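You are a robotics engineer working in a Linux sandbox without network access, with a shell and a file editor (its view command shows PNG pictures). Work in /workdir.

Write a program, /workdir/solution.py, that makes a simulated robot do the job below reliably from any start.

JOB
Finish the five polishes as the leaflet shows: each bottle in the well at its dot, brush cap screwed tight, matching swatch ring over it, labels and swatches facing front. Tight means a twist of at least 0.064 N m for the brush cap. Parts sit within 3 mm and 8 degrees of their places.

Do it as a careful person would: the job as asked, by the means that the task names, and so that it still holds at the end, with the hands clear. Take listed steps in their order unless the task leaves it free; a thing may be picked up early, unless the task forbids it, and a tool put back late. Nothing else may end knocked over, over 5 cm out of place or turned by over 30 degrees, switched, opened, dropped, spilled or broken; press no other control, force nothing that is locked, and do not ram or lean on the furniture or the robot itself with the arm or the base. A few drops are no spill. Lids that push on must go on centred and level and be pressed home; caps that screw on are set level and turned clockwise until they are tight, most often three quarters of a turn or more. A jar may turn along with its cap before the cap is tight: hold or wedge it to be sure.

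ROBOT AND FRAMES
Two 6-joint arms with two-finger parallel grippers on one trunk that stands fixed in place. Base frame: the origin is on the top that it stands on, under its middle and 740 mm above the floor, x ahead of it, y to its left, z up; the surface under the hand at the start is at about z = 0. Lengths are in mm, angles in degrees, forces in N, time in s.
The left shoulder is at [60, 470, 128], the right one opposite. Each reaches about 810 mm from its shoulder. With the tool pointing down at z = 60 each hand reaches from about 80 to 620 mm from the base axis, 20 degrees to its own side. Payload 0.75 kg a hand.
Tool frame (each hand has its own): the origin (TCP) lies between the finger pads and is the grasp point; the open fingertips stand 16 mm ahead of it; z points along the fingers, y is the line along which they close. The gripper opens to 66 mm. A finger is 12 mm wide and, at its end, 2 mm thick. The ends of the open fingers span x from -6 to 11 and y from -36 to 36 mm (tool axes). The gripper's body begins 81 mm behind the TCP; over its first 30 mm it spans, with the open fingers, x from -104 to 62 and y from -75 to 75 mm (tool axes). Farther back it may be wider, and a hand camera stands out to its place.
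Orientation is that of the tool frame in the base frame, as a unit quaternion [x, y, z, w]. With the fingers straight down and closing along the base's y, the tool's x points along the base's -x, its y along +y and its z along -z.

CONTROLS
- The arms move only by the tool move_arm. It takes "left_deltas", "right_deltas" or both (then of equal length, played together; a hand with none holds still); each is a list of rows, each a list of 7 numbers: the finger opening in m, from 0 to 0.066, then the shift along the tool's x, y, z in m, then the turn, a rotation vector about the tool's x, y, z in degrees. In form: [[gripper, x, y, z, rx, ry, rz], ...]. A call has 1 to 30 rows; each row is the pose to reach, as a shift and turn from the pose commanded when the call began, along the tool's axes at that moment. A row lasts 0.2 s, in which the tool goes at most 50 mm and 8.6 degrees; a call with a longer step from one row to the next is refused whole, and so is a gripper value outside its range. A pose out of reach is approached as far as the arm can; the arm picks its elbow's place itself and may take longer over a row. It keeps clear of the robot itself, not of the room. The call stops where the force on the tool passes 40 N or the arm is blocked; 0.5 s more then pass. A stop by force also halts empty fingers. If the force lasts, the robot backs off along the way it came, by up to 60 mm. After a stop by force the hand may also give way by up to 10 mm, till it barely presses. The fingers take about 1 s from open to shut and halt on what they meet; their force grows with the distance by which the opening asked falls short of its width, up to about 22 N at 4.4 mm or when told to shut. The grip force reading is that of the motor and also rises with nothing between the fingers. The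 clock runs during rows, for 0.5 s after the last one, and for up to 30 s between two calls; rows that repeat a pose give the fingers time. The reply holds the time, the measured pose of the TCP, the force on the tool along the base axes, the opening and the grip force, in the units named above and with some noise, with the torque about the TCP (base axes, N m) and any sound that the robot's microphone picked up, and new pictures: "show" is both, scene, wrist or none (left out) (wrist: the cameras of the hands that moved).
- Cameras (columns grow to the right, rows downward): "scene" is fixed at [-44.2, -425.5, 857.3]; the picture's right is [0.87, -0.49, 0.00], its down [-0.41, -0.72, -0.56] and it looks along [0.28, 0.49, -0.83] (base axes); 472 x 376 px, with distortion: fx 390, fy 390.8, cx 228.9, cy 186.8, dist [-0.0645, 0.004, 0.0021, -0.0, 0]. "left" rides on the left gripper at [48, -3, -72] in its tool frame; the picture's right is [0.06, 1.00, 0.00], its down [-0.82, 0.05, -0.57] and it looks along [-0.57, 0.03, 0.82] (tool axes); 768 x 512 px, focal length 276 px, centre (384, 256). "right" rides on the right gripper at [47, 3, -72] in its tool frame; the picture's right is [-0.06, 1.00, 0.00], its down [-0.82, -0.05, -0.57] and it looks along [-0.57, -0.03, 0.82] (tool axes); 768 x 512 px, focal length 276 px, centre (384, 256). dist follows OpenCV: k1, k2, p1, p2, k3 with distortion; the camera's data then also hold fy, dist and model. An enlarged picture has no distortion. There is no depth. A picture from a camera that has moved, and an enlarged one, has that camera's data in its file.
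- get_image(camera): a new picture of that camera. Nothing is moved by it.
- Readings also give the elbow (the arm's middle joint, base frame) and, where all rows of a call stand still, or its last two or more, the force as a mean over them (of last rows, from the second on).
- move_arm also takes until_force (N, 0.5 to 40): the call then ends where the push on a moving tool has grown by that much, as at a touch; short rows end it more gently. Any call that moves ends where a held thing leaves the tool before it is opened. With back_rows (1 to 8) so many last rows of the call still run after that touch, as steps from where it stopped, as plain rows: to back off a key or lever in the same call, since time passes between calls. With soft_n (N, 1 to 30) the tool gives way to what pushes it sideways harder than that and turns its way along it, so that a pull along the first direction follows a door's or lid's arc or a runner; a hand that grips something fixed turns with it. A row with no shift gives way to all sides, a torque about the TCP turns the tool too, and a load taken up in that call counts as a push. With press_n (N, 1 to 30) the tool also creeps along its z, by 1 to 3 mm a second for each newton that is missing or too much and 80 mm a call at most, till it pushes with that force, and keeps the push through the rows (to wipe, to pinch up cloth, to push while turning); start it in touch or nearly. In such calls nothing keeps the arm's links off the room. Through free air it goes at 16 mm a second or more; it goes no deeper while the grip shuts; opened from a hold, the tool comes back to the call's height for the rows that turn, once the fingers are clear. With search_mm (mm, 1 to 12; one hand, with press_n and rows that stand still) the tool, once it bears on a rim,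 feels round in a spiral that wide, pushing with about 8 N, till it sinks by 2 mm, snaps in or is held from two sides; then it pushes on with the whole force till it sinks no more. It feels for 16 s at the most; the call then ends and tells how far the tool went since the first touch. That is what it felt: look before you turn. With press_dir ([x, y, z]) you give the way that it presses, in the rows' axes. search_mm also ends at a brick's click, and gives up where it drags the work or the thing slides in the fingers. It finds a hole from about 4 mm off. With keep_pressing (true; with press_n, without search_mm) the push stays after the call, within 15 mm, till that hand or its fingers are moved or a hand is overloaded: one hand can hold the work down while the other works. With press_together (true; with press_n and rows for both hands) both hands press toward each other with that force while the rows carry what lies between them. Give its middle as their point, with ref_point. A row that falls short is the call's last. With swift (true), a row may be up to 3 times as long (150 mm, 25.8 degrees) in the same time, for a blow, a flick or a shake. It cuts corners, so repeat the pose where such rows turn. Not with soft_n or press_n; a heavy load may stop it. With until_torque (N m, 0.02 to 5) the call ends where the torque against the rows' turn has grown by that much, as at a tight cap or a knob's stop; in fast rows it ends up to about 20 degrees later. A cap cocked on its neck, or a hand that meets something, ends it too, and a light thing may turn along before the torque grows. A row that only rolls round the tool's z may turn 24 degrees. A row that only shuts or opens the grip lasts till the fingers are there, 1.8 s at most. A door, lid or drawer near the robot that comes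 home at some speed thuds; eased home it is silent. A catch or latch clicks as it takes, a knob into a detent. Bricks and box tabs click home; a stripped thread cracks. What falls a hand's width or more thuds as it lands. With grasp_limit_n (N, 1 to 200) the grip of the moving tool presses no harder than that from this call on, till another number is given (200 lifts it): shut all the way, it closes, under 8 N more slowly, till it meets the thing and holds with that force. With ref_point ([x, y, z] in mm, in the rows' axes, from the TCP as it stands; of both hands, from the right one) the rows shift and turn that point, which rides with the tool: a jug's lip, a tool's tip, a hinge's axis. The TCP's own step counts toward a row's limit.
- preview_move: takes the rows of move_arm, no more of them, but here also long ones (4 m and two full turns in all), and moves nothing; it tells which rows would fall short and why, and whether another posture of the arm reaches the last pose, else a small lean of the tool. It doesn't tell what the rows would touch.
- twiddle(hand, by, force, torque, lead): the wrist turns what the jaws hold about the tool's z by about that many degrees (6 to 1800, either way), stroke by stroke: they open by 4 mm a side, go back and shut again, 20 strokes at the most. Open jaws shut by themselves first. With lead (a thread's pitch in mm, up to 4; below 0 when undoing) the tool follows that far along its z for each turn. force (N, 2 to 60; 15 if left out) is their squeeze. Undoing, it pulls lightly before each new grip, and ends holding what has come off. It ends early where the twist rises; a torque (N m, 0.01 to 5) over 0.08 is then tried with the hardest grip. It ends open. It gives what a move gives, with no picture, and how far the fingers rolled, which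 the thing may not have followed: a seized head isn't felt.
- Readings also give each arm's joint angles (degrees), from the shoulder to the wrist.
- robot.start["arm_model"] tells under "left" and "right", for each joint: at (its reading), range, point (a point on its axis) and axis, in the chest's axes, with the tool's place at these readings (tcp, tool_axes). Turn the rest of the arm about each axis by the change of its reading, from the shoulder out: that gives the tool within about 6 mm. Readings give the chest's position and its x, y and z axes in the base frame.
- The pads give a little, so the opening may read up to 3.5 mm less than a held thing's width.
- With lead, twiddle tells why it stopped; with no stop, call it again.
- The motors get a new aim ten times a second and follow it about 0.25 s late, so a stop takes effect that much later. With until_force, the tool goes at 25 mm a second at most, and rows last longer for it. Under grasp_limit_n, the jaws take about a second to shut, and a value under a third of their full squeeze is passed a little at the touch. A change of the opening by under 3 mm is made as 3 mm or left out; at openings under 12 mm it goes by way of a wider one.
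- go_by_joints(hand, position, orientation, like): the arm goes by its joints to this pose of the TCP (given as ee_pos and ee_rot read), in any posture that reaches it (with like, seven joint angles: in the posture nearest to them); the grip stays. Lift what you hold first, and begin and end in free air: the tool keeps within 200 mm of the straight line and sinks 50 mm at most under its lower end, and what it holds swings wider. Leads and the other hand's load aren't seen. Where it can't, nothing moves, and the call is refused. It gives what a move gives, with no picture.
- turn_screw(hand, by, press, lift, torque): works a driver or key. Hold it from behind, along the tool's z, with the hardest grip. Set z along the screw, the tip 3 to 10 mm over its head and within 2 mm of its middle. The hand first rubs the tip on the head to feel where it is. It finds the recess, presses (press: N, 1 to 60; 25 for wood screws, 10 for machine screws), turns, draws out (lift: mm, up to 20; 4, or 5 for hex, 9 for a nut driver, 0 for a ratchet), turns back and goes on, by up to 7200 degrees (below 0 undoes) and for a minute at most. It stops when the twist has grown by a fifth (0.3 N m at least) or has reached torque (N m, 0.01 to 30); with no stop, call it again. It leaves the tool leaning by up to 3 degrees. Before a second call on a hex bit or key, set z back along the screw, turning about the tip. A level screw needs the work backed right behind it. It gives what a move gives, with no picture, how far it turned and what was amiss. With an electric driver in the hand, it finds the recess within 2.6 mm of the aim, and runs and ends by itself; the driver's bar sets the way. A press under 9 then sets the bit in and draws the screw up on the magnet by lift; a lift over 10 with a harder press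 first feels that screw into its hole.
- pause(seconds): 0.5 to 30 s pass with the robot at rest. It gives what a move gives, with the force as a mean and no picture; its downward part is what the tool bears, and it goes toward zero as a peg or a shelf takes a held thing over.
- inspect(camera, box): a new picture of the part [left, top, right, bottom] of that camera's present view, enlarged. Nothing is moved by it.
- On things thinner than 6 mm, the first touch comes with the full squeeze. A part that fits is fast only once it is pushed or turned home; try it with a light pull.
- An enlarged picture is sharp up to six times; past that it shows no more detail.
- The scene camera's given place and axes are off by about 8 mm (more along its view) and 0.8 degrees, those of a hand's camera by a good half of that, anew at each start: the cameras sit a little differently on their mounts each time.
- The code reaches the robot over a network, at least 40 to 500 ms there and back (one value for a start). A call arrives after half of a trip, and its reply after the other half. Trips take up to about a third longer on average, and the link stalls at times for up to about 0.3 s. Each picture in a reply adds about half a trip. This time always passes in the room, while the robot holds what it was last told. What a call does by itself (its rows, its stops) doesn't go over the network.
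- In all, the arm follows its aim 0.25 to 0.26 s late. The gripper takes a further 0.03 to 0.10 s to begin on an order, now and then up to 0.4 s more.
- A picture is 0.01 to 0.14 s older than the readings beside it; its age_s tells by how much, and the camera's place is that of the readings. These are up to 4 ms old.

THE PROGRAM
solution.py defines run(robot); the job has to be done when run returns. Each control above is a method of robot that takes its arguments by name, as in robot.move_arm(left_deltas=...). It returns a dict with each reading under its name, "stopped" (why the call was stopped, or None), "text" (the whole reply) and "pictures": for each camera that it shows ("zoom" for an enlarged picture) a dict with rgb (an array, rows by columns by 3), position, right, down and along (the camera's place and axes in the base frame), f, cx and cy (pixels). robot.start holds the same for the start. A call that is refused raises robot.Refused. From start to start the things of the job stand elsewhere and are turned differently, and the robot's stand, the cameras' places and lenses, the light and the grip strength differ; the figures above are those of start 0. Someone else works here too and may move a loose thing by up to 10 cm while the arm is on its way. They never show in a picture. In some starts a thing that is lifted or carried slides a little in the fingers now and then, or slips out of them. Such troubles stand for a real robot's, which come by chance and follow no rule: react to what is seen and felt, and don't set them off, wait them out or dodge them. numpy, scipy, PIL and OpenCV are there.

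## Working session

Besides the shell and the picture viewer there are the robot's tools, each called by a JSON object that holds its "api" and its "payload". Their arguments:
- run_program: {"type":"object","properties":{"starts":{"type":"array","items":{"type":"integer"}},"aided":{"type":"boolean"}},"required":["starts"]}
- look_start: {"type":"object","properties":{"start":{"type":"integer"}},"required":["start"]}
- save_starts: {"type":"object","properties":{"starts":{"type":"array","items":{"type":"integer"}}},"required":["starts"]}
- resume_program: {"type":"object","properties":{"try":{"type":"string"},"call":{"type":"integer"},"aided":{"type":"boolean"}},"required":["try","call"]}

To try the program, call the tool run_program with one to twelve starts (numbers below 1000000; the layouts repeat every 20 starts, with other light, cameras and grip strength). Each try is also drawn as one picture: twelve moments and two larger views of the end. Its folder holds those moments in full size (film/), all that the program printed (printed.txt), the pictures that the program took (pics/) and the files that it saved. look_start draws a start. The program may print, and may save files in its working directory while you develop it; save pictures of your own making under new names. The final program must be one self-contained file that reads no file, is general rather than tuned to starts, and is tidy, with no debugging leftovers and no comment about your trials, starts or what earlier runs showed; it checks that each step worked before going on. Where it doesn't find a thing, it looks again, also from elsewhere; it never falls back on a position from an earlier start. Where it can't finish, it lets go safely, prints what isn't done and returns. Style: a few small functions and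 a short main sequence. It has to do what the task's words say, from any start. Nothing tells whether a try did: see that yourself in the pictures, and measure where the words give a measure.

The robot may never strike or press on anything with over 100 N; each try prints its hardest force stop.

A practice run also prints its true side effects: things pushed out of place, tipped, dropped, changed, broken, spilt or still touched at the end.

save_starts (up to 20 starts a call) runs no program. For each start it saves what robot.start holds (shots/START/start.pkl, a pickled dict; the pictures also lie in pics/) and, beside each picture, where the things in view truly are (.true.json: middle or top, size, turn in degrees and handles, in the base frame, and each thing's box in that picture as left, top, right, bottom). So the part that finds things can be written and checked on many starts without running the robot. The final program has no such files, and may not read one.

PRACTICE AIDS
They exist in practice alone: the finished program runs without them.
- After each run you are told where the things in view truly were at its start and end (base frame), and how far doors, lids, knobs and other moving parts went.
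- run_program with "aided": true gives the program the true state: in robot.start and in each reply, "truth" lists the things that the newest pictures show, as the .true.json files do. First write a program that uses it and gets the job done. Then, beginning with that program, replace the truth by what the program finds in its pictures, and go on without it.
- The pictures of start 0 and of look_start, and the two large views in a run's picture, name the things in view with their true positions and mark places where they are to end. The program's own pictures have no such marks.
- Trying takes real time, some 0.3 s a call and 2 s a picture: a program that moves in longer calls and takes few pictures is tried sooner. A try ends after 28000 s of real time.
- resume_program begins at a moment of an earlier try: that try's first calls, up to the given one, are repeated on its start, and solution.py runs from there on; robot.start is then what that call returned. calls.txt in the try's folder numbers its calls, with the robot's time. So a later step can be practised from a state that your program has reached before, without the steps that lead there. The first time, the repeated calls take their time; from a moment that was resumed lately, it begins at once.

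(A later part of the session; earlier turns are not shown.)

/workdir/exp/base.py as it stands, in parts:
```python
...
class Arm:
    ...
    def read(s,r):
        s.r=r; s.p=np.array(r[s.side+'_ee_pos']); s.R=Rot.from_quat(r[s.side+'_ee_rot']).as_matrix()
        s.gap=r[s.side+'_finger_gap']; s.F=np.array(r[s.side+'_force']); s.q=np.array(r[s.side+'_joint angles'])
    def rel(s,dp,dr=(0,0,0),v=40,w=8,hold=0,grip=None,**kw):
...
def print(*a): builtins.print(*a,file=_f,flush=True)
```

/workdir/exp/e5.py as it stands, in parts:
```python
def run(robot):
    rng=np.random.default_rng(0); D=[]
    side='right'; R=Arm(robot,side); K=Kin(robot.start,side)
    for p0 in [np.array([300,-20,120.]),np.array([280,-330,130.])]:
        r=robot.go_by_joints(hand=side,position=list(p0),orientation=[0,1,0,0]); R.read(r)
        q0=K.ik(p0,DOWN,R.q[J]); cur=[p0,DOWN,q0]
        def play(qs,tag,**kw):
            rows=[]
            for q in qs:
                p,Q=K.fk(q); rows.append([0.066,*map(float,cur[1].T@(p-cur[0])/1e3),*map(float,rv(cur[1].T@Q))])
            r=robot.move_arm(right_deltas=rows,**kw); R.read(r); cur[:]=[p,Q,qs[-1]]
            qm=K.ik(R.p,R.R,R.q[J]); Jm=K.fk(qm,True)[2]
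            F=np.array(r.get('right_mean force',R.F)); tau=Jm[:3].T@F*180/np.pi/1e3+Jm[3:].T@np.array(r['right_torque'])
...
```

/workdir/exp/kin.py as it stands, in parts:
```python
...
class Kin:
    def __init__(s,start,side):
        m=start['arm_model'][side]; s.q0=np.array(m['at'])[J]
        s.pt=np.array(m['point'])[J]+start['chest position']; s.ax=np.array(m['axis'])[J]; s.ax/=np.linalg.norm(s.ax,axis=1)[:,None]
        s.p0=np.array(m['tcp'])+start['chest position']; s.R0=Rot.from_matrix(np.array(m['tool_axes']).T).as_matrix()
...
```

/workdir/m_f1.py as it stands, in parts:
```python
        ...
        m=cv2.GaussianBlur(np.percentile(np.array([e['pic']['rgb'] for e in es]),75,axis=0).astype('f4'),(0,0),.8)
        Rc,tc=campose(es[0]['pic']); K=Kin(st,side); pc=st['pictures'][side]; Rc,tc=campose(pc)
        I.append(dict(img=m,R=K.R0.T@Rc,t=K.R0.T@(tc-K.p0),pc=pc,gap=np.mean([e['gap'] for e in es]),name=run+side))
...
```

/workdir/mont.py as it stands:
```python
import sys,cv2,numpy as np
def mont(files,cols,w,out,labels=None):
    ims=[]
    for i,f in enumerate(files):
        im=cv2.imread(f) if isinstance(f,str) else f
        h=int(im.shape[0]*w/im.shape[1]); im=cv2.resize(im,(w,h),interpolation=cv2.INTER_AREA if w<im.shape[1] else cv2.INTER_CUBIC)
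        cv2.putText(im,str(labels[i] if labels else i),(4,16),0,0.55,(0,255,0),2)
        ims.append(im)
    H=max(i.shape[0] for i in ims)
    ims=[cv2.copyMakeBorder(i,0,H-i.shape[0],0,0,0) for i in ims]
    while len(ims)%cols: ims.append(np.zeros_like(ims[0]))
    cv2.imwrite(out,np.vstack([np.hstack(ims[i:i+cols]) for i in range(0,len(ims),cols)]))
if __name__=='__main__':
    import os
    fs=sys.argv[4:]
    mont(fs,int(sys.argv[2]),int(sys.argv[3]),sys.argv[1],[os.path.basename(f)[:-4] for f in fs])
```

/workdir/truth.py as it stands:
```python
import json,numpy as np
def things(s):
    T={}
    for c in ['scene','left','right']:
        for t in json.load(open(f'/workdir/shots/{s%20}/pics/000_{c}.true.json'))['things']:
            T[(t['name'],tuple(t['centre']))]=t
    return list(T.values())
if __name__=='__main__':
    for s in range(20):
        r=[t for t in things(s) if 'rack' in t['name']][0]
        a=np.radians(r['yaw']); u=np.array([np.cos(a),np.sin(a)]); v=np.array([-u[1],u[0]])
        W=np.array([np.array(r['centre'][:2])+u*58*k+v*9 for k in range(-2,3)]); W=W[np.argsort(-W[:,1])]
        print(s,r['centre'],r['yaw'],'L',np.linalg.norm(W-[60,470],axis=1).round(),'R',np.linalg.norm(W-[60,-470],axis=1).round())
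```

View /workdir/view/a.png

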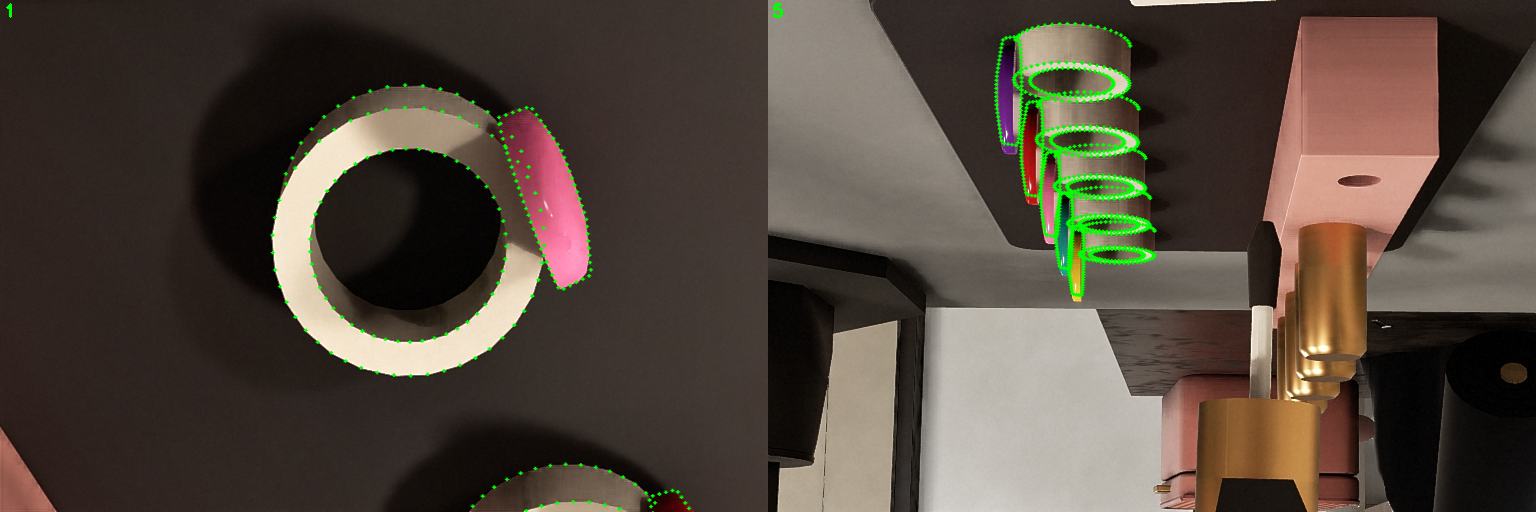

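```bash
mkdir -p /workdir/src; cd /workdir; cat > src/a_shapes.py <<'EOF'
"""Finishes five nail polishes: bottles into the rack, brush caps screwed on, swatch rings over them.

Poses are 4 x 4 matrices in the base frame; lengths are in mm and angles in degrees.
"""
import cv2
import numpy as np
from numpy.linalg import inv, norm
from scipy.optimize import least_squares
from scipy.spatial.transform import Rotation


# ---------------------------------------------------------------- geometry

def frame(at=(0, 0, 0), turn=(0, 0, 0)):
    pose = np.eye(4)
    pose[:3, :3] = cv2.Rodrigues(np.radians(np.array(turn, float)))[0]
    pose[:3, 3] = at
    return pose


def spin(angle):
    return frame(turn=(0, 0, angle))


def raised(pose, height):
    return frame((0, 0, height)) @ pose


def put(pose, points):
    return np.asarray(points, float) @ pose[:3, :3].T + pose[:3, 3]


def turn_of(pose):
    return Rotation.from_matrix(pose[:3, :3]).as_rotvec(degrees=True)


def offset(a, b):
    """Shift and turn that lead from pose a to pose b, in a's axes."""
    step = inv(a) @ b
    return np.r_[step[:3, 3], turn_of(step)]


def yaw_of(pose):
    return np.degrees(np.arctan2(pose[1, 0] - pose[0, 1], pose[0, 0] + pose[1, 1]))


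def tilt_of(pose):
    return np.degrees(np.arccos(np.clip(pose[2, 2], -1, 1)))


def grid(*axes):
    return np.stack(np.meshgrid(*axes, indexing="ij"), -1).reshape(-1, len(axes)).astype(float)


def span(reach, step):
    return np.arange(-(reach // step), reach // step + 1) * step


# ---------------------------------------------------------------- shapes
# Edges are rows of point and direction, in the thing's own frame. Its front is at -y.

def hoop(radius, z, count=24, at=(0, 0)):
    angle = np.arange(count) * 2 * np.pi / count
    x, y, zero = np.cos(angle), np.sin(angle), np.zeros(count)
    return np.c_[at[0] + radius * x, at[1] + radius * y, z + zero, -y, x, zero]


def line(a, b, count):
    a, step = np.array(a, float), np.subtract(b, a)
    return np.c_[a + np.linspace(.1, .9, count)[:, None] * step, np.tile(step / norm(step), (count, 1))]


def oblong(x, y, z, count, at=(0, 0)):
    corners = np.array([[-x, -y, z], [x, -y, z], [x, y, z], [-x, y, z]]) + [*at, 0]
    return np.vstack([line(corners[i - 1], corners[i], count[i % 2]) for i in range(4)])


def rounded_square(half, z):
    corner = hoop(5, z, 12, (half - 5, half - 5))[:4, :3]
    return np.vstack([put(spin(angle), corner) for angle in (0, 90, 180, 270)])


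def outline(corners, eye, count):
    """Edges spread evenly along the silhouette of a convex body."""
    rays = corners - eye
    ahead = rays.mean(0) / norm(rays.mean(0))
    across = np.cross(ahead, (.3, .5, .8))
    flat = rays @ np.c_[across, np.cross(ahead, across)] / (rays @ ahead)[:, None]
    hull = cv2.convexHull(flat.astype("f4") * 1000, returnPoints=False).ravel()
    hull = np.r_[hull, hull[0]]
    way = np.r_[0, np.cumsum(norm(np.diff(flat[hull], axis=0), axis=1))]
    index, share = np.divmod(np.interp((np.arange(count) + .5) * way[-1] / count, way, range(len(way))), 1)
    index = index.astype(int)
    steps = np.diff(corners[hull], axis=0)[index]
    return np.c_[corners[hull][index] + steps * share[:, None], steps / norm(steps, axis=1)[:, None]]


def near_side(edges, eye):
    return edges[((eye - edges[:, :3])[:, :2] * edges[:, :2]).sum(1) > 0]


def lying(height, roll=0):
    return frame((0, 0, height), (90, 0, 0)) @ spin(roll)


class Bottle:
    name, width, height, neck = "bottle", 30, 36, 47
    body = np.vstack([rounded_square(*ring) for ring in ((12.7, 0), (15, 1.8), (15, 34.6), (13.7, 36))])
    corners = np.vstack([body, hoop(6.5, neck, 12)[:, :3]])
    painted = hoop(11, height, 12)[:, :3]
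    middle, yaws = (0, 0, 26), np.arange(0, 90, 10)
    label = grid((-8, -4, 0, 4, 8), [-15.2], (17, 20, 23, 26, 29, 31))

    @staticmethod
    def edges(eye):
        return np.vstack([outline(Bottle.body, eye, 60), hoop(6.15, Bottle.neck), hoop(4.42, Bottle.neck),
                          near_side(hoop(6.15, Bottle.height), eye)])


class Cap:
    name, width, height, brush = "cap", 18, 34, 28
    body = np.vstack([hoop(*ring, 32)[:, :3] for ring in ((9, 0), (9, 31.6), (7.2, height))])
    corners = np.vstack([body, hoop(2.5, -brush, 6)[:, :3]])
    painted = grid((-3, 3), (-3, 3), (12, 22, 32))
    middle, yaws = (0, 0, 22), [0]

    @staticmethod
    def edges(eye):
        top = [hoop(7.2, Cap.height, 32)] if eye[2] > Cap.height + 10 else []
        return np.vstack([outline(Cap.body, eye, 56), *top])


class Ring:
    name, width, height = "ring", 27, 9
    swatch = np.vstack([hoop(size, 0)[:, [0, 2, 1]] * (7.8, 1, 12.5) + (0, y, 11.8)
                        for y, size in ((-12.8, 1), (-15.9, 1), (-17.2, .42))])
    corners = np.vstack([hoop(13.5, 0)[:, :3], hoop(13.5, height)[:, :3], swatch])
    painted = grid((-3, 0, 3), [-14.8], (13, 17, 20))
    middle, yaws = (0, -15, 14), np.arange(0, 360, 10)

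    @staticmethod
    def edges(eye):
        return np.vstack([hoop(13.5, Ring.height, 36), hoop(9.75, Ring.height, 36),
                          near_side(hoop(13.5, 0), eye), outline(Ring.swatch, eye, 28)])


class Rack:
    half, floor = np.array([150, 38.4, 21]), 8
    colours = ("red", "yellow", "teal", "purple", "pink")
    dots, wells = grid(span(116, 58), [-24.6], [21]), grid(span(116, 58), [6.4], [floor])
    top = np.vstack([hoop(8.7, 21, 24, dot[:2]) for dot in dots] + [oblong(*half, (8, 30))]
                    + [oblong(15.85, 15.85, 21, (6, 6), well[:2]) for well in wells])

    @staticmethod
    def edges(eye):
        return Rack.top


class Fingers:
    """The gripper, in the tool frame."""
    tip, open = 16, 66

    @staticmethod
    def corners(gap):
        """One finger's outline: up its inner edge, across its tip and down its ridge."""
        return np.array([[-10.4, 2.3, -14], [-.83, 0, 16], [9.08, 0, 15.9], [9.08, 1.38, 15.9],
                         [13.16, 9.84, -4.1]]) + (0, gap / 2, 0)

    @staticmethod
    def edges(eye):
        pairs = [Fingers.corners(Fingers.open) * (1, side, 1) for side in (1, -1)]
        return np.vstack([line(c[i], c[i + 1], 14) for c in pairs for i in (0, 1, 3)])
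EOF
cat > src/b_vision.py <<'EOF'


# ---------------------------------------------------------------- vision

# Hue, its tolerance, and least saturation.
PAINTS = {"red": (358, 11, .55), "yellow": (49, 10, .5), "teal": (178, 20, .35), "purple": (274, 20, .35),
          "pink": (330, 16, .25), "gold": (33, 15, .42)}
STANDING = (3, 3, 3, .5, .5, 4)


class View:
    """A picture with the pose of its camera."""

    def __init__(self, picture, camera):
        self.image = cv2.GaussianBlur(picture["rgb"].astype("f4"), (0, 0), .7)
        self.camera, self.focal = camera, picture["f"]
        self.centre = np.array([picture["cx"], picture["cy"]], float)
        self.hsv = cv2.cvtColor(self.image / 255, cv2.COLOR_RGB2HSV)
        self.clear = np.zeros(self.image.shape[:2], "f4")
        self.clear[3:-3, 3:-3] = 1
        dx, dy = (cv2.Sobel(self.image, -1, *order) / 8 for order in ((1, 0), (0, 1)))
        slopes = np.dstack([(dx * dx - dy * dy).sum(2), 2 * (dx * dy).sum(2)])
        self.grain = cv2.GaussianBlur(slopes / ((dx * dx + dy * dy).sum(2)[..., None] + 20), (0, 0), 1)

    def pixels(self, points):
        seen = (points - self.camera[:3, 3]) @ self.camera[:3, :3]
        return seen[..., :2] / np.maximum(seen[..., 2:], 1) * self.focal + self.centre

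    def at_height(self, pixel, z):
        ray = self.camera[:3, :3] @ np.r_[(pixel - self.centre) / self.focal, 1]
        return self.camera[:3, 3] + ray * (z - self.camera[2, 3]) / min(ray[2], -1e-3)

    def scale(self, point):
        """Pixels per mm at that point."""
        return self.focal / max((point - self.camera[:3, 3]) @ self.camera[:3, 2], 1)

    def eye(self, pose):
        return put(inv(pose), self.camera[:3, 3])

    def hide(self, corners):
        hull = cv2.convexHull(np.clip(self.pixels(corners), -5000, 5000).astype("i4"))
        cv2.fillConvexPoly(self.clear, hull, 0)
        cv2.polylines(self.clear, [hull], True, 0, 5)

    def paint(self, colour):
        hue, saturation, value = cv2.split(self.hsv)
        if colour == "white":
            return ((saturation < .3) & (value > .35)).astype("f4")
        aim, tolerance, least = PAINTS[colour]
        return ((abs((hue - aim + 180) % 360 - 180) < tolerance) & (saturation > least) & (value > .08)).astype("f4")

    def trace(self, pose, edges):
        """Where the edges fall in the picture, and their normals there."""
        spots = self.pixels(put(pose, edges[:, :3]))
        along = self.pixels(put(pose, edges[:, :3] + .1 * edges[:, 3:])) - spots
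        return spots, along[:, ::-1] * (1, -1) / (norm(along, axis=1)[:, None] + 1e-9)


def sample(image, spots):
    spots = np.clip(spots, -9, 9999).astype("f4")
    found = cv2.remap(image, spots.reshape(-1, *spots.shape[-2:]), None, cv2.INTER_LINEAR)
    return found.reshape(spots.shape[:-1] + image.shape[2:])


def visible_edges(view, shape, pose, floor):
    edges = shape.edges(view.eye(pose))
    return edges[put(pose, edges[:, :3])[:, 2] > floor]


def match(view, shape, poses, shifts, paint=None, floor=-np.inf):
    """Of all these poses, each shifted in all these ways, the one whose edges and colour suit the picture best."""
    best, best_pose = -1, poses[0]
    for pose in poses:
        edges = visible_edges(view, shape, pose, floor)
        x, y = view.trace(pose, edges)[1].T
        spots = view.pixels(put(pose, edges[:, :3]) + shifts[:, None])
        clear = sample(view.clear, spots)
        scores = ((sample(view.grain, spots) * np.c_[x * x - y * y, 2 * x * y]).sum(2) * clear).sum(1)
        scores /= np.maximum(clear.sum(1), .6 * len(edges))
        if paint is not None:
            scores += .3 * sample(paint, view.pixels(put(pose, shape.painted) + shifts[:, None])).mean(1)
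        if scores.max() > best:
            best, best_pose = scores.max(), frame(shifts[scores.argmax()]) @ pose
    return best_pose


def nearest_edges(view, spots, normals, reach):
    """How far along each normal the picture has an edge, and whether it has one."""
    steps = span(reach + 1, .5)
    colours = sample(view.image, spots[:, None] + steps[:, None] * normals[:, None])
    slope = norm(colours[:, 2:] - colours[:, :-2], axis=2)
    before, here, after = slope[:, :-2], slope[:, 1:-1], slope[:, 2:]
    peaks = np.where((here >= before) & (here > after) & (here > 4), np.sqrt(here), 0)
    pick = np.arange(len(spots)), (peaks * np.exp(-(steps[2:-2] / reach) ** 2)).argmax(1)
    fine = (after - before)[pick] / np.maximum(2 * (2 * here - before - after)[pick], 1e-6)
    return steps[2:-2][pick[1]] + .5 * np.clip(fine, -.5, .5), peaks[pick] > 0


def refine(view, shape, pose, slack, floor=-np.inf, reaches=(4, 3, 2, 2, 1.5)):
    """Fits the pose to the picture's edges, within the slack (shift and turn in the thing's own axes).

    Gives the pose and the share of its edges that the picture bears out.
    """
    first, stiffness = pose, 1 / np.square(slack)
    for reach in reaches:
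        edges = visible_edges(view, shape, pose, floor)
        spots, normals = view.trace(pose, edges)
        clear = sample(view.clear, spots) > .5
        misses, found = nearest_edges(view, spots, normals, reach)
        into_camera = inv(view.camera) @ pose
        seen = put(into_camera, edges[:, :3])
        pull = np.c_[normals, -(normals * (spots - view.centre)).sum(1) / view.focal] * view.focal
        pull = pull / np.maximum(seen[:, 2:], 1) @ into_camera[:3, :3]
        slopes = np.c_[pull, np.radians(np.cross(edges[:, :3], pull))]
        step, gone = np.zeros(6), offset(first, pose)
        for _ in range(4):
            weighted = slopes.T * (clear * found / (1 + (2 * (misses - slopes @ step) / reach) ** 2) ** 2)
            step = np.linalg.solve(weighted @ slopes + np.diag(stiffness), weighted @ misses - stiffness * gone)
        pose = pose @ frame(step[:3], step[3:])
    borne_out = clear & found & (abs(misses - slopes @ step) < .8)
    return pose, borne_out.sum() / max(clear.sum(), .6 * len(edges))


def patches(view, paint, z, apart):
    """The middles of the patches of a paint, as points at height z; the broadest come first."""
    depth = cv2.distanceTransform((paint * view.clear).astype("u1"), cv2.DIST_L2, 3)
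    depth = cv2.GaussianBlur(depth, (0, 0), 1)
    points = []
    for _ in range(25):
        _, deepest, _, pixel = cv2.minMaxLoc(depth)
        point = view.at_height(pixel, z)
        if deepest < 1:
            break
        cv2.circle(depth, pixel, int(max(apart * view.scale(point), 1.5 * deepest + 3)), 0, -1)
        if 40 < point[0] < 620 and abs(point[1]) < 680 and deepest > view.scale(point):
            points.append(point)
    return points


def painted_share(view, shape, pose, paint):
    spots = view.pixels(put(pose, shape.painted))
    clear = sample(view.clear, spots)
    return (sample(paint, spots) * clear).sum() / max(clear.sum(), len(spots) / 2)


def track(view, shape, colour, poses, reach, slack=STANDING, floor=-np.inf):
    """The part's pose within reach of one of these, and how well it fits (0 to 1)."""
    paint = view.paint(colour)
    step = max(2.5 / view.scale(poses[0][:3, 3]), reach / 14)
    pose = match(view, shape, poses, grid(span(reach, step), span(reach, step), [0]), paint, floor)
    pose, fit = refine(view, shape, pose, slack, floor)
    return pose, fit * min(1, painted_share(view, shape, pose, paint) / .6)


def spot(view, shape, colour, stance):
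    """All parts of that shape and colour that the view shows in this stance, as (pose, fit), the best first."""
    middle = put(stance, shape.middle)
    yaws = shape.yaws if tilt_of(stance) < 1 else np.arange(0, 360, 10)
    found = []
    for point in patches(view, view.paint(colour), middle[2], .8 * shape.width)[:10]:
        poses = [frame(point, (0, 0, yaw)) @ frame(-middle) @ stance for yaw in yaws]
        found.append(track(view, shape, colour, poses, 8 if shape is Ring else 18))
    return sorted(found, key=lambda hit: -hit[1])


def spot_rack(view):
    """The rack's pose from its row of dots, and how well it fits. The view's camera may be well off."""
    blobs = [patches(view, view.paint(colour), Rack.half[2], 10)[:6] for colour in Rack.colours]
    rows = []
    for i, j in [(i, j) for i in range(5) for j in range(i + 1, 5)]:
        for a, b in [(a, b) for a in blobs[i] for b in blobs[j] if 46 < norm(b - a) / (j - i) < 70]:
            expected = [a + (b - a) * (k - i) / (j - i) for k in range(5)]
            row = {k: p for k in range(5) for p in blobs[k] if norm(p - expected[k]) < 7}
            if len(row) >= 3 and not any(str(row) == str(other) for other in rows):
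                rows.append(row)
    fits = [fit_dots(view, row) for row in sorted(rows, key=len, reverse=True)[:4]]
    return max(fits, key=lambda hit: hit[1], default=(None, 0))


def fit_dots(view, row):
    dots, points = Rack.dots[list(row)], np.array(list(row.values()))
    x, y, _ = points[-1] - points[0]
    turned = spin(np.degrees(np.arctan2(y, x)))
    guess = frame((points - put(turned, dots)).mean(0)) @ turned
    slack = np.array([30, 30, 12, 3, 3, 10])
    step = least_squares(lambda s: np.r_[(view.pixels(put(guess @ frame(s[:3], s[3:]), dots))
                                          - view.pixels(points)).ravel(), s / slack], np.zeros(6)).x
    return refine(view, Rack, guess @ frame(step[:3], step[3:]), slack, reaches=(6, 5, 4, 3, 2, 2, 1.5))


def label_share(view, pose):
    """How white the bottle's front is where the label belongs; None if the view doesn't show that face."""
    eye = view.eye(pose) - Bottle.label.mean(0)
    spots = view.pixels(put(pose, Bottle.label))
    if -eye[1] < .2 * norm(eye) or sample(view.clear, spots).mean() < .8:
        return None
    return sample(view.paint("white"), spots).mean()
EOF
cat > src/c_arm.py <<'EOF'


# ---------------------------------------------------------------- arms

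DOWN = frame(turn=(0, 180, 0))


def camera_of(picture):
    pose = frame(picture["position"])
    pose[:3, :3] = Rotation.from_matrix(np.c_[picture["right"], picture["down"], picture["along"]]).as_matrix()
    return pose


class Chain:
    """An arm's links. Joints: swing, upper arm from the vertical, elbow, forearm roll, wrist bend, tool roll."""
    low, high = np.array([-150, -60, 15, -150, 14, -168]), np.array([150, 79, 162, 150, 121, 168])

    def __init__(self, start, side):
        model = start["arm_model"][side]
        shoulder, elbow, wrist = np.array(model["point"])[[1, 3, 5]]
        self.shoulder = shoulder + start["chest position"]
        self.upper, self.fore, self.hand = norm(np.diff([shoulder, elbow, wrist, model["tcp"]], axis=0), axis=1)

    def pose(self, q):
        return (frame(self.shoulder, (0, 0, q[0])) @ frame(turn=(0, q[1], 0)) @ frame((0, 0, self.upper), (0, q[2], 0))
                @ frame((0, 0, self.fore), (0, 0, q[3])) @ frame(turn=(0, q[4], 0))
                @ frame((0, 0, self.hand), (0, 0, q[5])))

    def joints(self, pose):
        x, y, z = put(pose, (0, 0, -self.hand)) - self.shoulder
        cosine = (x * x + y * y + z * z - self.upper ** 2 - self.fore ** 2) / (2 * self.upper * self.fore)
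        bend = np.arccos(np.clip(cosine, -1, 1))
        lean = np.arctan2(np.hypot(x, y), z) - np.arctan2(self.fore * np.sin(bend), self.upper + self.fore * np.cos(bend))
        arm = np.degrees([np.arctan2(y, x), lean, bend])
        m = (spin(arm[0]) @ frame(turn=(0, arm[1] + arm[2], 0)))[:3, :3].T @ pose[:3, :3]
        return np.r_[arm, np.degrees([np.arctan2(m[1, 2], m[0, 2]), np.arccos(np.clip(m[2, 2], -1, 1)),
                                      np.arctan2(m[2, 1], -m[2, 0])])]

    def play(self, q):
        """How far each joint sags below its aim, and the dead band that friction adds either way."""
        x, y, _ = self.pose(q)[:3, 3] - self.shoulder
        out = np.hypot(x, y) / 500
        return np.array([0, -.95 * out, -.9 * out, 0, .15, 0]), np.array([.08, .75 * out, .36, .18, .18, .1])


class Arm:
    """One arm with its camera. Its poses are true ones: the errors found by calibrate are taken out."""

    def __init__(self, robot, side):
        self.robot, self.side, self.sign = robot, side, 1 if side == "left" else -1
        self.chain = Chain(robot.start, side)
        self.errors, self.stand = np.zeros(6), np.eye(4)
        self.opening, self.load = Fingers.open, None
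        self.read(robot.start)
        self.lag = self.chain.play(self.q)[0]
        self.given_mount = self.mount = inv(self.chain.pose(self.q)) @ camera_of(robot.start["pictures"][side])

    def read(self, reply):
        pose = frame(reply[self.side + "_ee_pos"])
        pose[:3, :3] = Rotation.from_quat(reply[self.side + "_ee_rot"]).as_matrix()
        self.q, self.gap, self.reply = self.chain.joints(pose), reply[self.side + "_finger_gap"], reply

    @property
    def pose(self):
        return self.stand @ self.chain.pose(self.q + self.errors)

    def joints(self, pose):
        return self.chain.joints(inv(self.stand) @ pose) - self.errors

    def leeway(self, pose):
        """Degrees left to the nearest joint limit; below 0 the pose is out of reach."""
        q = self.joints(pose)
        return min((q - Chain.low).min(), (Chain.high - q).min())

    def route(self, a, b, step=30):
        """Poses along the straight way from a to b, turning whichever way the wrist allows; None if neither does."""
        turn = b @ inv(a)
        yaw, shift = yaw_of(turn), b[:3, 3] - a[:3, 3]
        lean = turn_of(spin(-yaw) @ turn)
        for yaw in (yaw, yaw - np.copysign(360, yaw)):
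            count = int(max(norm(shift) / step, np.hypot(yaw, norm(lean)) / 6.5)) + 1
            poses = [frame(a[:3, 3] + t * shift, (0, 0, t * yaw)) @ frame(turn=t * lean) @ frame(-a[:3, 3]) @ a
                     for t in np.arange(count + 1) / count]
            jumps = abs(np.diff([self.joints(pose) for pose in poses], axis=0)).max()
            if jumps < 30 and min(map(self.leeway, poses[1:])) > min(self.leeway(a), 0) - 6:
                return poses[1:]
        return None

    def follow(self, poses, touching=False, **options):
        """Takes the tool through the poses, aiming past each by the joints' sag and friction. Tells of a stop."""
        for first in range(0, len(poses), 28):
            aim, q, lag, aims = self.q + self.lag, self.q, self.lag, []
            for pose in poses[first:first + 28]:
                goal = self.joints(pose)
                sag, band = self.chain.play(goal)
                share = np.clip(abs(goal - q) / .12, 0, 1)
                lag = lag + share * (sag + band * np.sign(goal - q) - lag)
                q = goal
                aims.append(q + lag)
            self.send(aim, aims, **options)
            sag, band = self.chain.play(self.q)
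            if self.reply["stopped"]:
                self.lag = sag
                return self.reply["stopped"]
            self.lag = aims[-1] - self.q
            if not touching:
                self.lag = np.clip(self.lag, sag - 1.4 * band, sag + 1.4 * band)
        return None

    def send(self, aim, aims, **options):
        start, steps = self.chain.pose(aim), [np.zeros(6)]
        for q in aims:
            step = offset(start, self.chain.pose(q))
            if norm(step[3:] - steps[-1][3:]) > 8.4 or norm(step[:3] - steps[-1][:3]) > 49:
                steps.append((step + steps[-1]) / 2)
            steps.append(step)
        rows = [[self.opening / 1000, *map(float, step[:3] / 1000), *map(float, step[3:])] for step in steps[1:]]
        self.read(self.robot.move_arm(**{self.side + "_deltas": rows}, **options))

    def look(self):
        picture = self.robot.get_image(camera=self.side)["pictures"][self.side]
        self.q = self.chain.joints(camera_of(picture) @ inv(self.given_mount))
        view = View(picture, self.pose @ self.mount)
        finger = Fingers.corners(self.gap)
        beyond = [[-22, self.gap / 2 + 5, -50], [22, self.gap / 2 + 30, -45], [-22, self.gap / 2 + 90, -45],
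                  [15, self.gap / 2 + 90, -40], [-40, self.gap / 2 + 5, -80]]
        for side in (1, -1):
            view.hide(put(self.pose, np.vstack([finger, beyond]) * (1, side, 1)))
        return view
EOF
cat > t_off.py <<'EOF'
import pickle,sys,time
for f in ['a_shapes','b_vision','c_arm']: exec(open(f'src/{f}.py').read())
np.set_printoptions(precision=2,suppress=True,linewidth=170)
from mont import mont
from truth import things
def draw(view,items):
    im=(view.image*(.6+.4*view.clear[...,None]))[...,::-1].astype('u1').copy()
    for shape,pose,txt in items:
        uv=view.trace(pose,shape.edges(view.eye(pose)))[0]
        for u in uv[(abs(uv)<2000).all(1)]: cv2.circle(im,tuple(int(a*8) for a in u),5,(0,255,0),-1,cv2.LINE_AA,3)
        cv2.putText(im,txt,tuple(int(a) for a in np.clip(uv.max(0),20,[700,500])),0,.45,(255,255,0),1)
    return im
class FakeRobot:
    def __init__(s,start): s.start=start
    def get_image(s,camera): return {'pictures':{camera:s.pic}}
EOF
cat > t1.py <<'EOF'
exec(open('t_off.py').read())
ims=[]
for s in [1,4,12,17]:
    st=pickle.load(open(f'shots/{s}/start.pkl','rb')); rob=FakeRobot(st); A={k:Arm(rob,k) for k in ('left','right')}
    print([(a.q.round(1),st[k+'_joint angles'],a.chain.hand.round(2)) for k,a in A.items()][1])
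    for i,e in enumerate(pickle.load(open(f'runs/008_start{s}/log.pkl','rb'))):
        a=A[e['side']]; rob.pic=e['pic']; a.gap=e['gap']; t=time.time(); v=a.look(); pose,fit=spot_rack(v)
        print(s,i,e['side'][0],'%.2f'%fit,None if pose is None else (pose[:3,3].round(0).tolist(),round(yaw_of(pose),1),round(tilt_of(pose),1)),'%.2fs'%(time.time()-t),end=' | ' if i%2==0 else '\n')
        if s==4 and i%4==0: ims.append(draw(v,[(Rack,pose,'')] if pose is not None else []))
mont(ims,3,600,'view/a.png')
EOF
python3 t1.py | sed 's/np.float64//g'
```

```text
(array([ 5.7, 11.5, 76.3, -0.1, 93.2,  5.6]), [5.7, 0.3, 0.0, 87.4, -0.1, 93.4, 5.6], (199.73))
1 0 l 0.98 ([311.0, 49.0, 12.0], (-91.8), (1.0)) 0.13s | 1 1 l 0.90 ([310.0, 48.0, 12.0], (-92.0), (1.0)) 0.16s
1 2 l 0.94 ([310.0, 55.0, 12.0], (-92.0), (1.3)) 0.10s | 1 3 l 0.95 ([315.0, 48.0, 12.0], (-91.9), (1.2)) 0.10s
1 4 l 0.95 ([304.0, 57.0, 9.0], (-92.3), (1.2)) 0.11s | 1 5 l 0.99 ([316.0, 60.0, 12.0], (-91.8), (1.8)) 0.11s
1 6 l 0.92 ([308.0, 48.0, 12.0], (-91.8), (0.5)) 0.15s | 1 7 l 0.00 None 0.10s
1 8 l 0.00 None 0.08s | 1 9 l 0.00 None 0.08s
1 10 l 0.00 None 0.10s | 1 11 r 0.91 ([304.0, 60.0, 1.0], (-89.8), (1.5)) 0.16s
1 12 r 0.92 ([302.0, 58.0, 1.0], (-89.7), (1.5)) 0.15s | 1 13 r 0.89 ([303.0, 56.0, 1.0], (-89.8), (1.4)) 0.14s
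1 14 r 0.00 None 0.09s | 1 15 r 0.92 ([307.0, 56.0, 1.0], (-89.8), (2.1)) 0.12s
1 16 r 0.98 ([309.0, 57.0, 2.0], (-89.8), (1.7)) 0.10s | 1 17 r 0.95 ([299.0, 61.0, -0.0], (-89.2), (0.6)) 0.17s
1 18 r 0.00 None 0.09s | 1 19 r 0.94 ([296.0, 50.0, 5.0], (-89.7), (1.4)) 0.10s
1 20 r 0.00 None 0.09s | 1 21 r 0.00 None 0.09s
1 22 l 0.00 None 0.10s | 1 23 l 0.00 None 0.09s
1 24 l 0.00 None 0.09s | (array([ 17.2, -15.4,  96.9,  -0. ,  99.2,  17.2]), [17.0, -26.5, 0.0, 108.2, 0.1, 99.2, 17.0], (199.82))
4 0 l 1.00 ([209.0, 8.0, 13.0], (86.9), (2.3)) 0.19s | 4 1 l 0.40 ([218.0, 13.0, 3.0], (88.7), (5.0)) 0.13s
4 2 l 1.00 ([214.0, 15.0, 12.0], (87.2), (2.1)) 0.20s | 4 3 l 0.99 ([212.0, 6.0, 13.0], (87.2), (2.5)) 0.22s
4 4 l 1.00 ([212.0, 21.0, 8.0], (87.3), (1.6)) 0.18s | 4 5 l 1.00 ([219.0, 13.0, 12.0], (87.1), (2.1)) 0.14s
4 6 l 1.00 ([203.0, 13.0, 5.0], (87.0), (2.1)) 0.21s | 4 7 l 0.00 None 0.12s
4 8 l 0.00 None 0.11s | 4 9 l 0.00 None 0.12s
4 10 l 0.00 None 0.10s | 4 11 r 1.00 ([219.0, 28.0, 9.0], (85.9), (2.3)) 0.17s
4 12 r 0.36 ([582.0, 104.0, -5.0], (-124.0), (3.9)) 0.11s | 4 13 r 0.92 ([219.0, 24.0, 7.0], (85.5), (2.1)) 0.13s
4 14 r 1.00 ([221.0, 25.0, 8.0], (85.6), (2.4)) 0.16s | 4 15 r 1.00 ([216.0, 22.0, 6.0], (85.7), (2.2)) 0.12s
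4 16 r 0.85 ([218.0, 22.0, 7.0], (85.7), (1.8)) 0.16s | 4 17 r 1.00 ([215.0, 24.0, 4.0], (86.1), (2.4)) 0.21s
4 18 r 0.00 None 0.10s | 4 19 r 1.00 ([229.0, 25.0, 17.0], (85.4), (2.0)) 0.16s
4 20 r 0.00 None 0.11s | 4 21 r 0.00 None 0.11s
4 22 l 0.00 None 0.11s | 4 23 l 0.00 None 0.11s
4 24 l 0.00 None 0.11s | (array([ 37.2,   6.8,  62.9,   0.1, 111.1,  37. ]), [37.2, -4.4, 0.0, 74.1, 0.1, 111.2, 36.9], (199.82))
12 0 l 0.99 ([334.0, -4.0, -5.0], (-80.1), (2.4)) 0.16s | 12 1 l 0.96 ([335.0, -7.0, -5.0], (-80.3), (2.3)) 0.21s
12 2 l 0.91 ([334.0, -8.0, -5.0], (-80.2), (2.1)) 0.14s | 12 3 l 0.97 ([335.0, -3.0, -5.0], (-80.1), (2.2)) 0.13s
12 4 l 0.95 ([331.0, -9.0, -3.0], (-80.1), (2.3)) 0.14s | 12 5 l 0.94 ([331.0, -4.0, -3.0], (-80.1), (1.3)) 0.18s
12 6 l 0.95 ([339.0, -5.0, -2.0], (-79.6), (1.6)) 0.23s | 12 7 l 0.00 None 0.12s
12 8 l 0.92 ([335.0, -11.0, -11.0], (-80.3), (1.9)) 0.14s | 12 9 l 0.00 None 0.12s
12 10 l 0.00 None 0.12s | 12 11 r 0.99 ([312.0, -24.0, -5.0], (-79.2), (5.2)) 0.23s
12 12 r 0.96 ([322.0, -25.0, -6.0], (-80.3), (5.2)) 0.22s | 12 13 r 0.95 ([320.0, -23.0, -8.0], (-80.0), (4.5)) 0.14s
12 14 r 0.97 ([315.0, -24.0, -8.0], (-79.9), (5.4)) 0.18s | 12 15 r 0.98 ([330.0, -29.0, -9.0], (-81.1), (3.5)) 0.14s
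12 16 r 0.99 ([316.0, -21.0, -8.0], (-79.7), (4.1)) 0.16s | 12 17 r 0.96 ([320.0, -36.0, -15.0], (-81.1), (5.7)) 0.24s
12 18 r 0.00 None 0.11s | 12 19 r 0.90 ([312.0, -13.0, 6.0], (-80.7), (4.2)) 0.20s
12 20 r 0.00 None 0.10s | 12 21 r 0.00 None 0.10s
12 22 l 0.00 None 0.11s | 12 23 l 0.00 None 0.11s
12 24 l 0.00 None 0.10s | (array([ 36.4,   1.2,  73.6,   0. , 105.9,  36.3]), [36.5, -9.9, 0.0, 84.8, 0.0, 106.1, 36.4], (199.72))
17 0 l 0.96 ([365.0, -22.0, -6.0], (-89.6), (1.3)) 0.15s | 17 1 l 0.89 ([362.0, -22.0, -6.0], (-89.9), (1.2)) 0.12s
17 2 l 0.95 ([360.0, -28.0, -6.0], (-89.9), (0.7)) 0.13s | 17 3 l 0.95 ([363.0, -18.0, -6.0], (-89.8), (1.9)) 0.11s
17 4 l 0.95 ([357.0, -32.0, -2.0], (-90.3), (0.5)) 0.11s | 17 5 l 0.97 ([353.0, -26.0, -7.0], (-89.7), (0.9)) 0.12s
17 6 l 0.94 ([365.0, -26.0, 0.0], (-90.3), (1.6)) 0.11s | 17 7 l 0.94 ([370.0, -19.0, -8.0], (-89.7), (1.2)) 0.12s
17 8 l 0.00 None 0.10s | 17 9 l 0.00 None 0.09s
17 10 l 0.00 None 0.09s | 17 11 r 0.98 ([348.0, -22.0, -1.0], (-89.9), (1.5)) 0.10s
17 12 r 0.98 ([350.0, -23.0, -1.0], (-90.1), (1.7)) 0.14s | 17 13 r 0.97 ([347.0, -23.0, -2.0], (-90.1), (1.8)) 0.10s
17 14 r 0.96 ([350.0, -23.0, -1.0], (-90.0), (1.5)) 0.09s | 17 15 r 0.96 ([351.0, -24.0, -2.0], (-90.2), (1.2)) 0.09s
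17 16 r 1.00 ([346.0, -26.0, -2.0], (-89.9), (1.8)) 0.14s | 17 17 r 0.95 ([350.0, -25.0, -3.0], (-90.4), (1.7)) 0.16s
17 18 r 0.00 None 0.08s | 17 19 r 0.96 ([343.0, -21.0, 4.0], (-90.3), (1.8)) 0.09s
17 20 r 0.00 None 0.08s | 17 21 r 0.00 None 0.08s
17 22 l 0.75 ([349.0, -27.0, -2.0], (-90.6), (1.0)) 0.10s | 17 23 l 0.77 ([349.0, -27.0, -1.0], (-90.5), (1.0)) 0.10s
17 24 l 0.78 ([349.0, -28.0, -2.0], (-90.6), (1.0)) 0.12s | 
```

View /workdir/view/a.png

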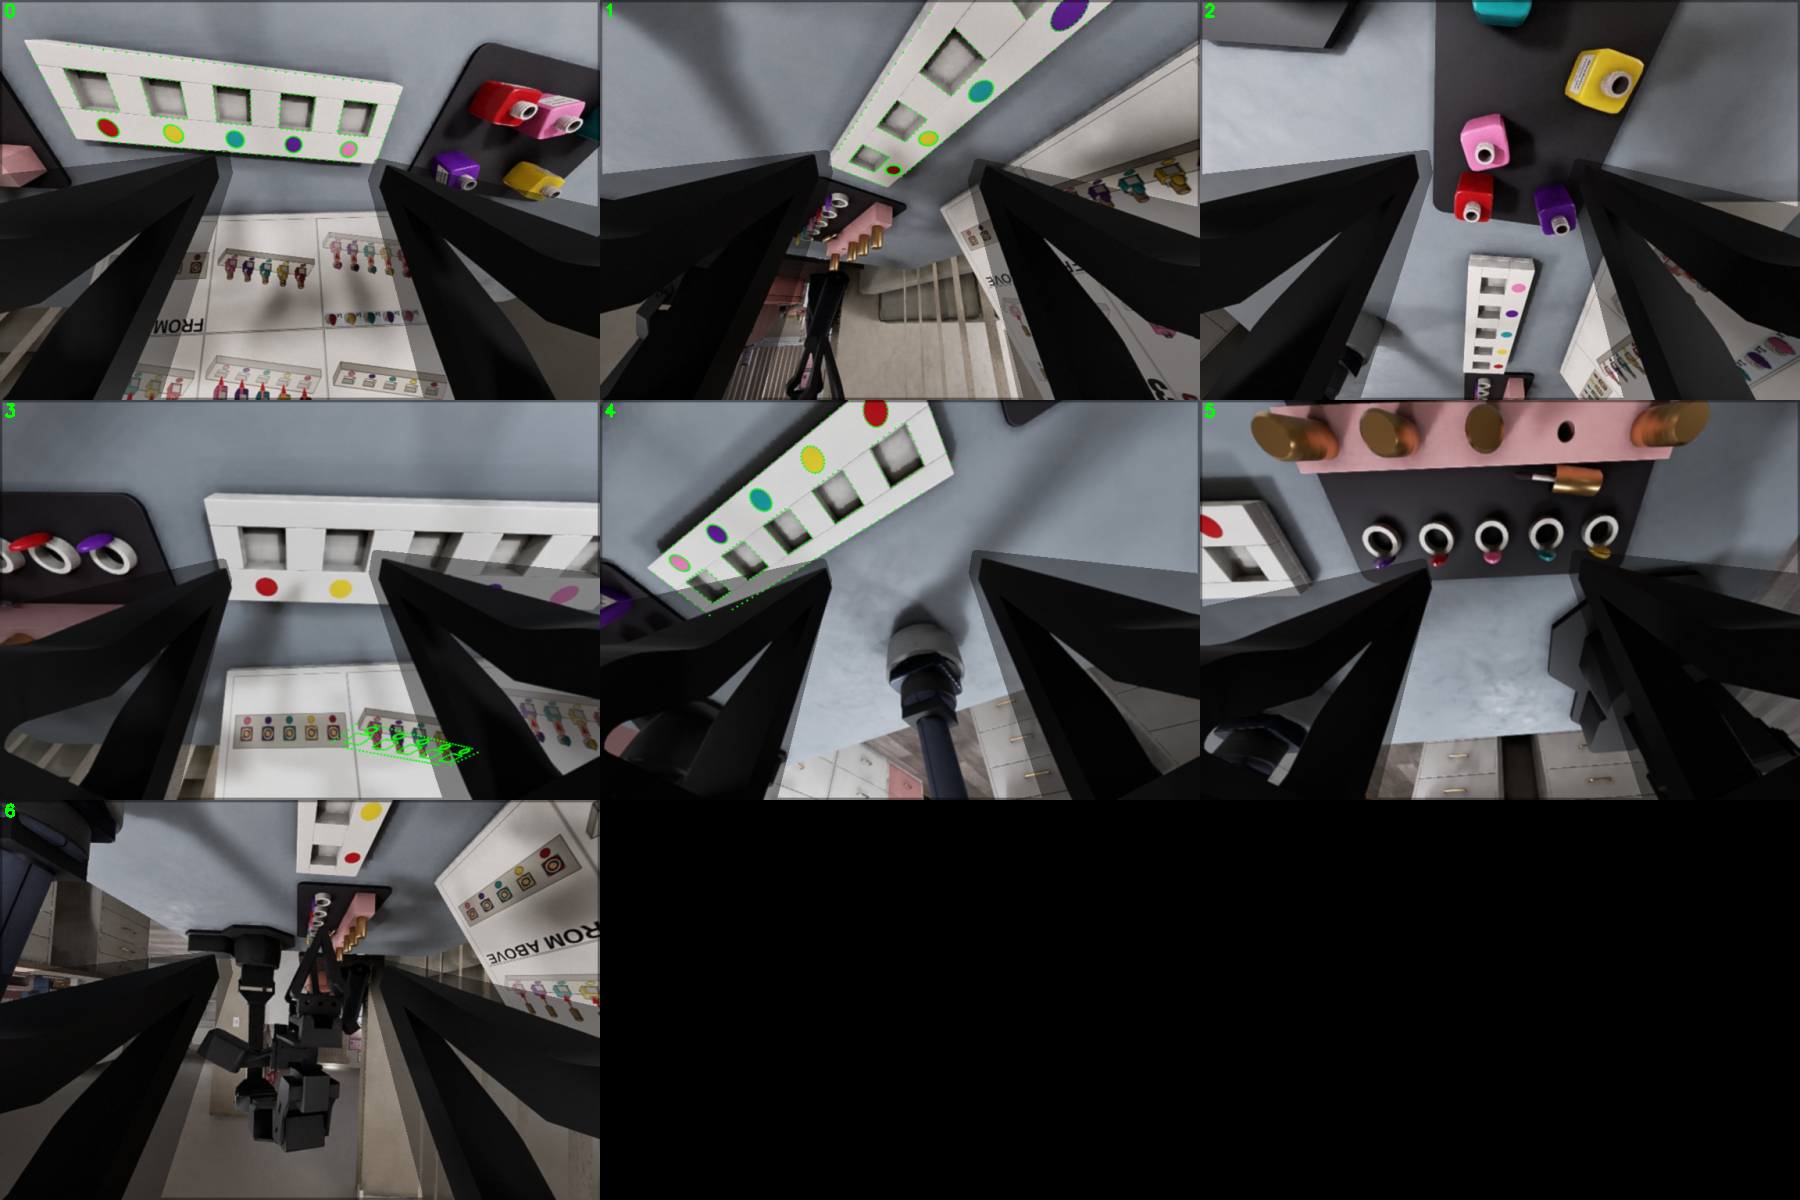

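```bash
cd /workdir; python3 - <<'EOF'
s=open('src/c_arm.py').read()
a=s.index("        finger = Fingers.corners(self.gap)")
s=s[:a]+'''        for side in (1, -1):
            view.hide(put(self.pose, Fingers.shadow(self.gap) * (1, side, 1)))
        return view

    def calibrate(self, sightings):
        """Finds the camera's true mount and the joints' errors from (joints, view, rack's pose) sightings.

        Gives the rack's pose.
        """
        self.mount = inv(spot_fingers([view for _, view, _ in sightings], self.given_mount)) @ self.given_mount
        seen = [(q, inv(view.camera) @ rack) for q, view, rack in sightings if rack is not None]
        rack = self.chain.pose(seen[0][0]) @ self.mount @ seen[0][1]
        rack = frame((*rack[:2, 3], 0), (0, 0, yaw_of(rack)))
        slack = np.r_[1, 1, 1, 3, 3, 3, 40, 40, 3, .5, .5, 10, .4, .4, .8, .2, .2, .2]

        def misfit(x):
            mount, place = self.mount @ frame(x[12:15], x[15:]), rack @ frame(x[6:9], x[9:12])
            misses = [offset(self.chain.pose(q + x[:6]) @ mount, place @ inv(in_view)) for q, in_view in seen]
            return np.r_[(np.array(misses) / (.5, .5, .5, .15, .15, .15)).ravel(), x / slack]

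        x = least_squares(misfit, np.zeros(18), loss="soft_l1", f_scale=2).x
        self.errors, place = x[:6], rack @ frame(x[6:9], x[9:12])
        level = frame((*place[:2, 3], 0), (0, 0, yaw_of(place)))
        self.stand, self.mount = level @ inv(place), self.mount @ frame(x[12:15], x[15:])
        return level
'''
open('src/c_arm.py','w').write(s)
s=open('src/a_shapes.py').read()
s+='''
    @staticmethod
    def shadow(gap):
        """Points round all that one finger hides from the hand's camera."""
        root = np.array([[-34, 8, -88], [-34, 90, -88], [17, 20, -24], [12, 90, -34]]) + (0, gap / 2, 0)
        return np.vstack([Fingers.corners(gap), root])
'''
open('src/a_shapes.py','w').write(s)
s=open('src/b_vision.py').read()
s=s.replace('''def label_share(''','''def spot_fingers(views, mount):
    """The open fingers' pose in the frame that the mount is given in. They are what stays dark in all views."""
    brightest = np.max([view.rgb for view in views], axis=0)
    lens = {"f": views[0].focal, "cx": views[0].centre[0], "cy": views[0].centre[1]}
    dark = np.where(brightest.max(2, keepdims=True) < .55 * np.median(brightest[:200].max(2)), 0, [200] * 3)
    shifts = grid(span(14, 1), span(12, 1), span(18, 1.5))
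    pose = match(View({"rgb": dark, **lens}, mount), Fingers, [np.eye(4)], shifts)
    return refine(View({"rgb": brightest, **lens}, mount), Fingers, pose, (5, 5, 5, .3, .3, .3))[0]


def label_share(''')
s=s.replace('''        self.image = cv2.GaussianBlur(picture["rgb"].astype("f4"), (0, 0), .7)
''','''        self.rgb = picture["rgb"]
        self.image = cv2.GaussianBlur(self.rgb.astype("f4"), (0, 0), .7)
''')
open('src/b_vision.py','w').write(s)
EOF
cat > t2.py <<'EOF'
exec(open('t_off.py').read())
ims=[]
for s in [1,4,12,17]:
    st=pickle.load(open(f'shots/{s}/start.pkl','rb')); rob=FakeRobot(st); log=pickle.load(open(f'runs/008_start{s}/log.pkl','rb')); T=things(s)
    rk=[t for t in T if 'rack' in t['name']][0]; RK=frame((*rk['centre'][:2],0),(0,0,rk['yaw']))
    for side,o in (('left',0),('right',11)):
        a=Arm(rob,side); S=[]
        for i in (0,2,4,5):
            e=log[o+i]; rob.pic=e['pic']; a.gap=e['gap']; v=a.look(); pose,fit=spot_rack(v); S.append((a.q,v,pose if fit>.7 else None))
        t=time.time(); rack=a.calibrate(S); print(s,side,'rack err',offset(RK,rack)[[0,1,5]],'dq',a.errors,'mount',(a.mount-a.given_mount)[:3,3],'stand',offset(np.eye(4),a.stand)[3:],'%.1fs'%(time.time()-t))
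        a.stand=RK@inv(rack)@a.stand
        for i in range(7,11):
            e=log[o+i]; rob.pic=e['pic']; a.gap=e['gap']; v=a.look(); items=[]; t=time.time(); out=[]
            jobs=[(Bottle,c,frame((0,0,6))) for c in Rack.colours] if side=='left' else [(Ring,c,frame((0,0,6))) for c in Rack.colours]+[(Cap,'gold',frame((0,0,38))),(Cap,'gold',lying(15))]
            for shape,c,stance in jobs:
                for pose,fit in spot(v,shape,c,stance):
                    if fit<.45: continue
                    mid=put(pose,{Bottle:(0,0,23.5),Cap:(0,0,3),Ring:(0,-2,13)}[shape]); tr=min([t for t in T if shape.name in t['name']],key=lambda t:norm(mid-t['centre']))
                    d=mid-tr['centre']; m={Bottle:90,Ring:360,Cap:1}[shape]; dy=(yaw_of(pose)-tr['yaw']+m/2)%m-m/2
                    out.append('%s%s%s %.2f (%.0f %.0f %.0f|%.0f)'%(shape.name[0],c[:2],'L'*(tilt_of(stance)>9),fit,*d,dy)); items.append((shape,pose,'%.2f'%fit))
            print('   ',i,'%.1fs'%(time.time()-t),'; '.join(out))
            if s in(4,17) and i in (7,8,9): ims.append(draw(v,items))
mont(ims,3,640,'view/a.png')
EOF
python3 t2.py
```

```text
1 left rack err [ 1.83  1.   -0.08] dq [ 0.04 -0.27  0.24 -0.9  -0.99  0.96] mount [-4.01  2.91 13.44] stand [-0.15 -0.31  0.  ] 0.5sTraceback (most recent call last):
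  File "/workdir/t2.py", line 20, in <module>
    out.append('%s%s%s %.2f (%.0f %.0f %.0f|%.0f)'%(shape.name[0],c[:2],'L'*(tilt_of(stance)>9),fit,*d,dy)); items.append((shape,pose,'%.2f'%fit))
                                                                        ~~~^^~~~~~~~~~~~~~~~~~~
TypeError: can't multiply sequence by non-int of type 'numpy.bool'
```

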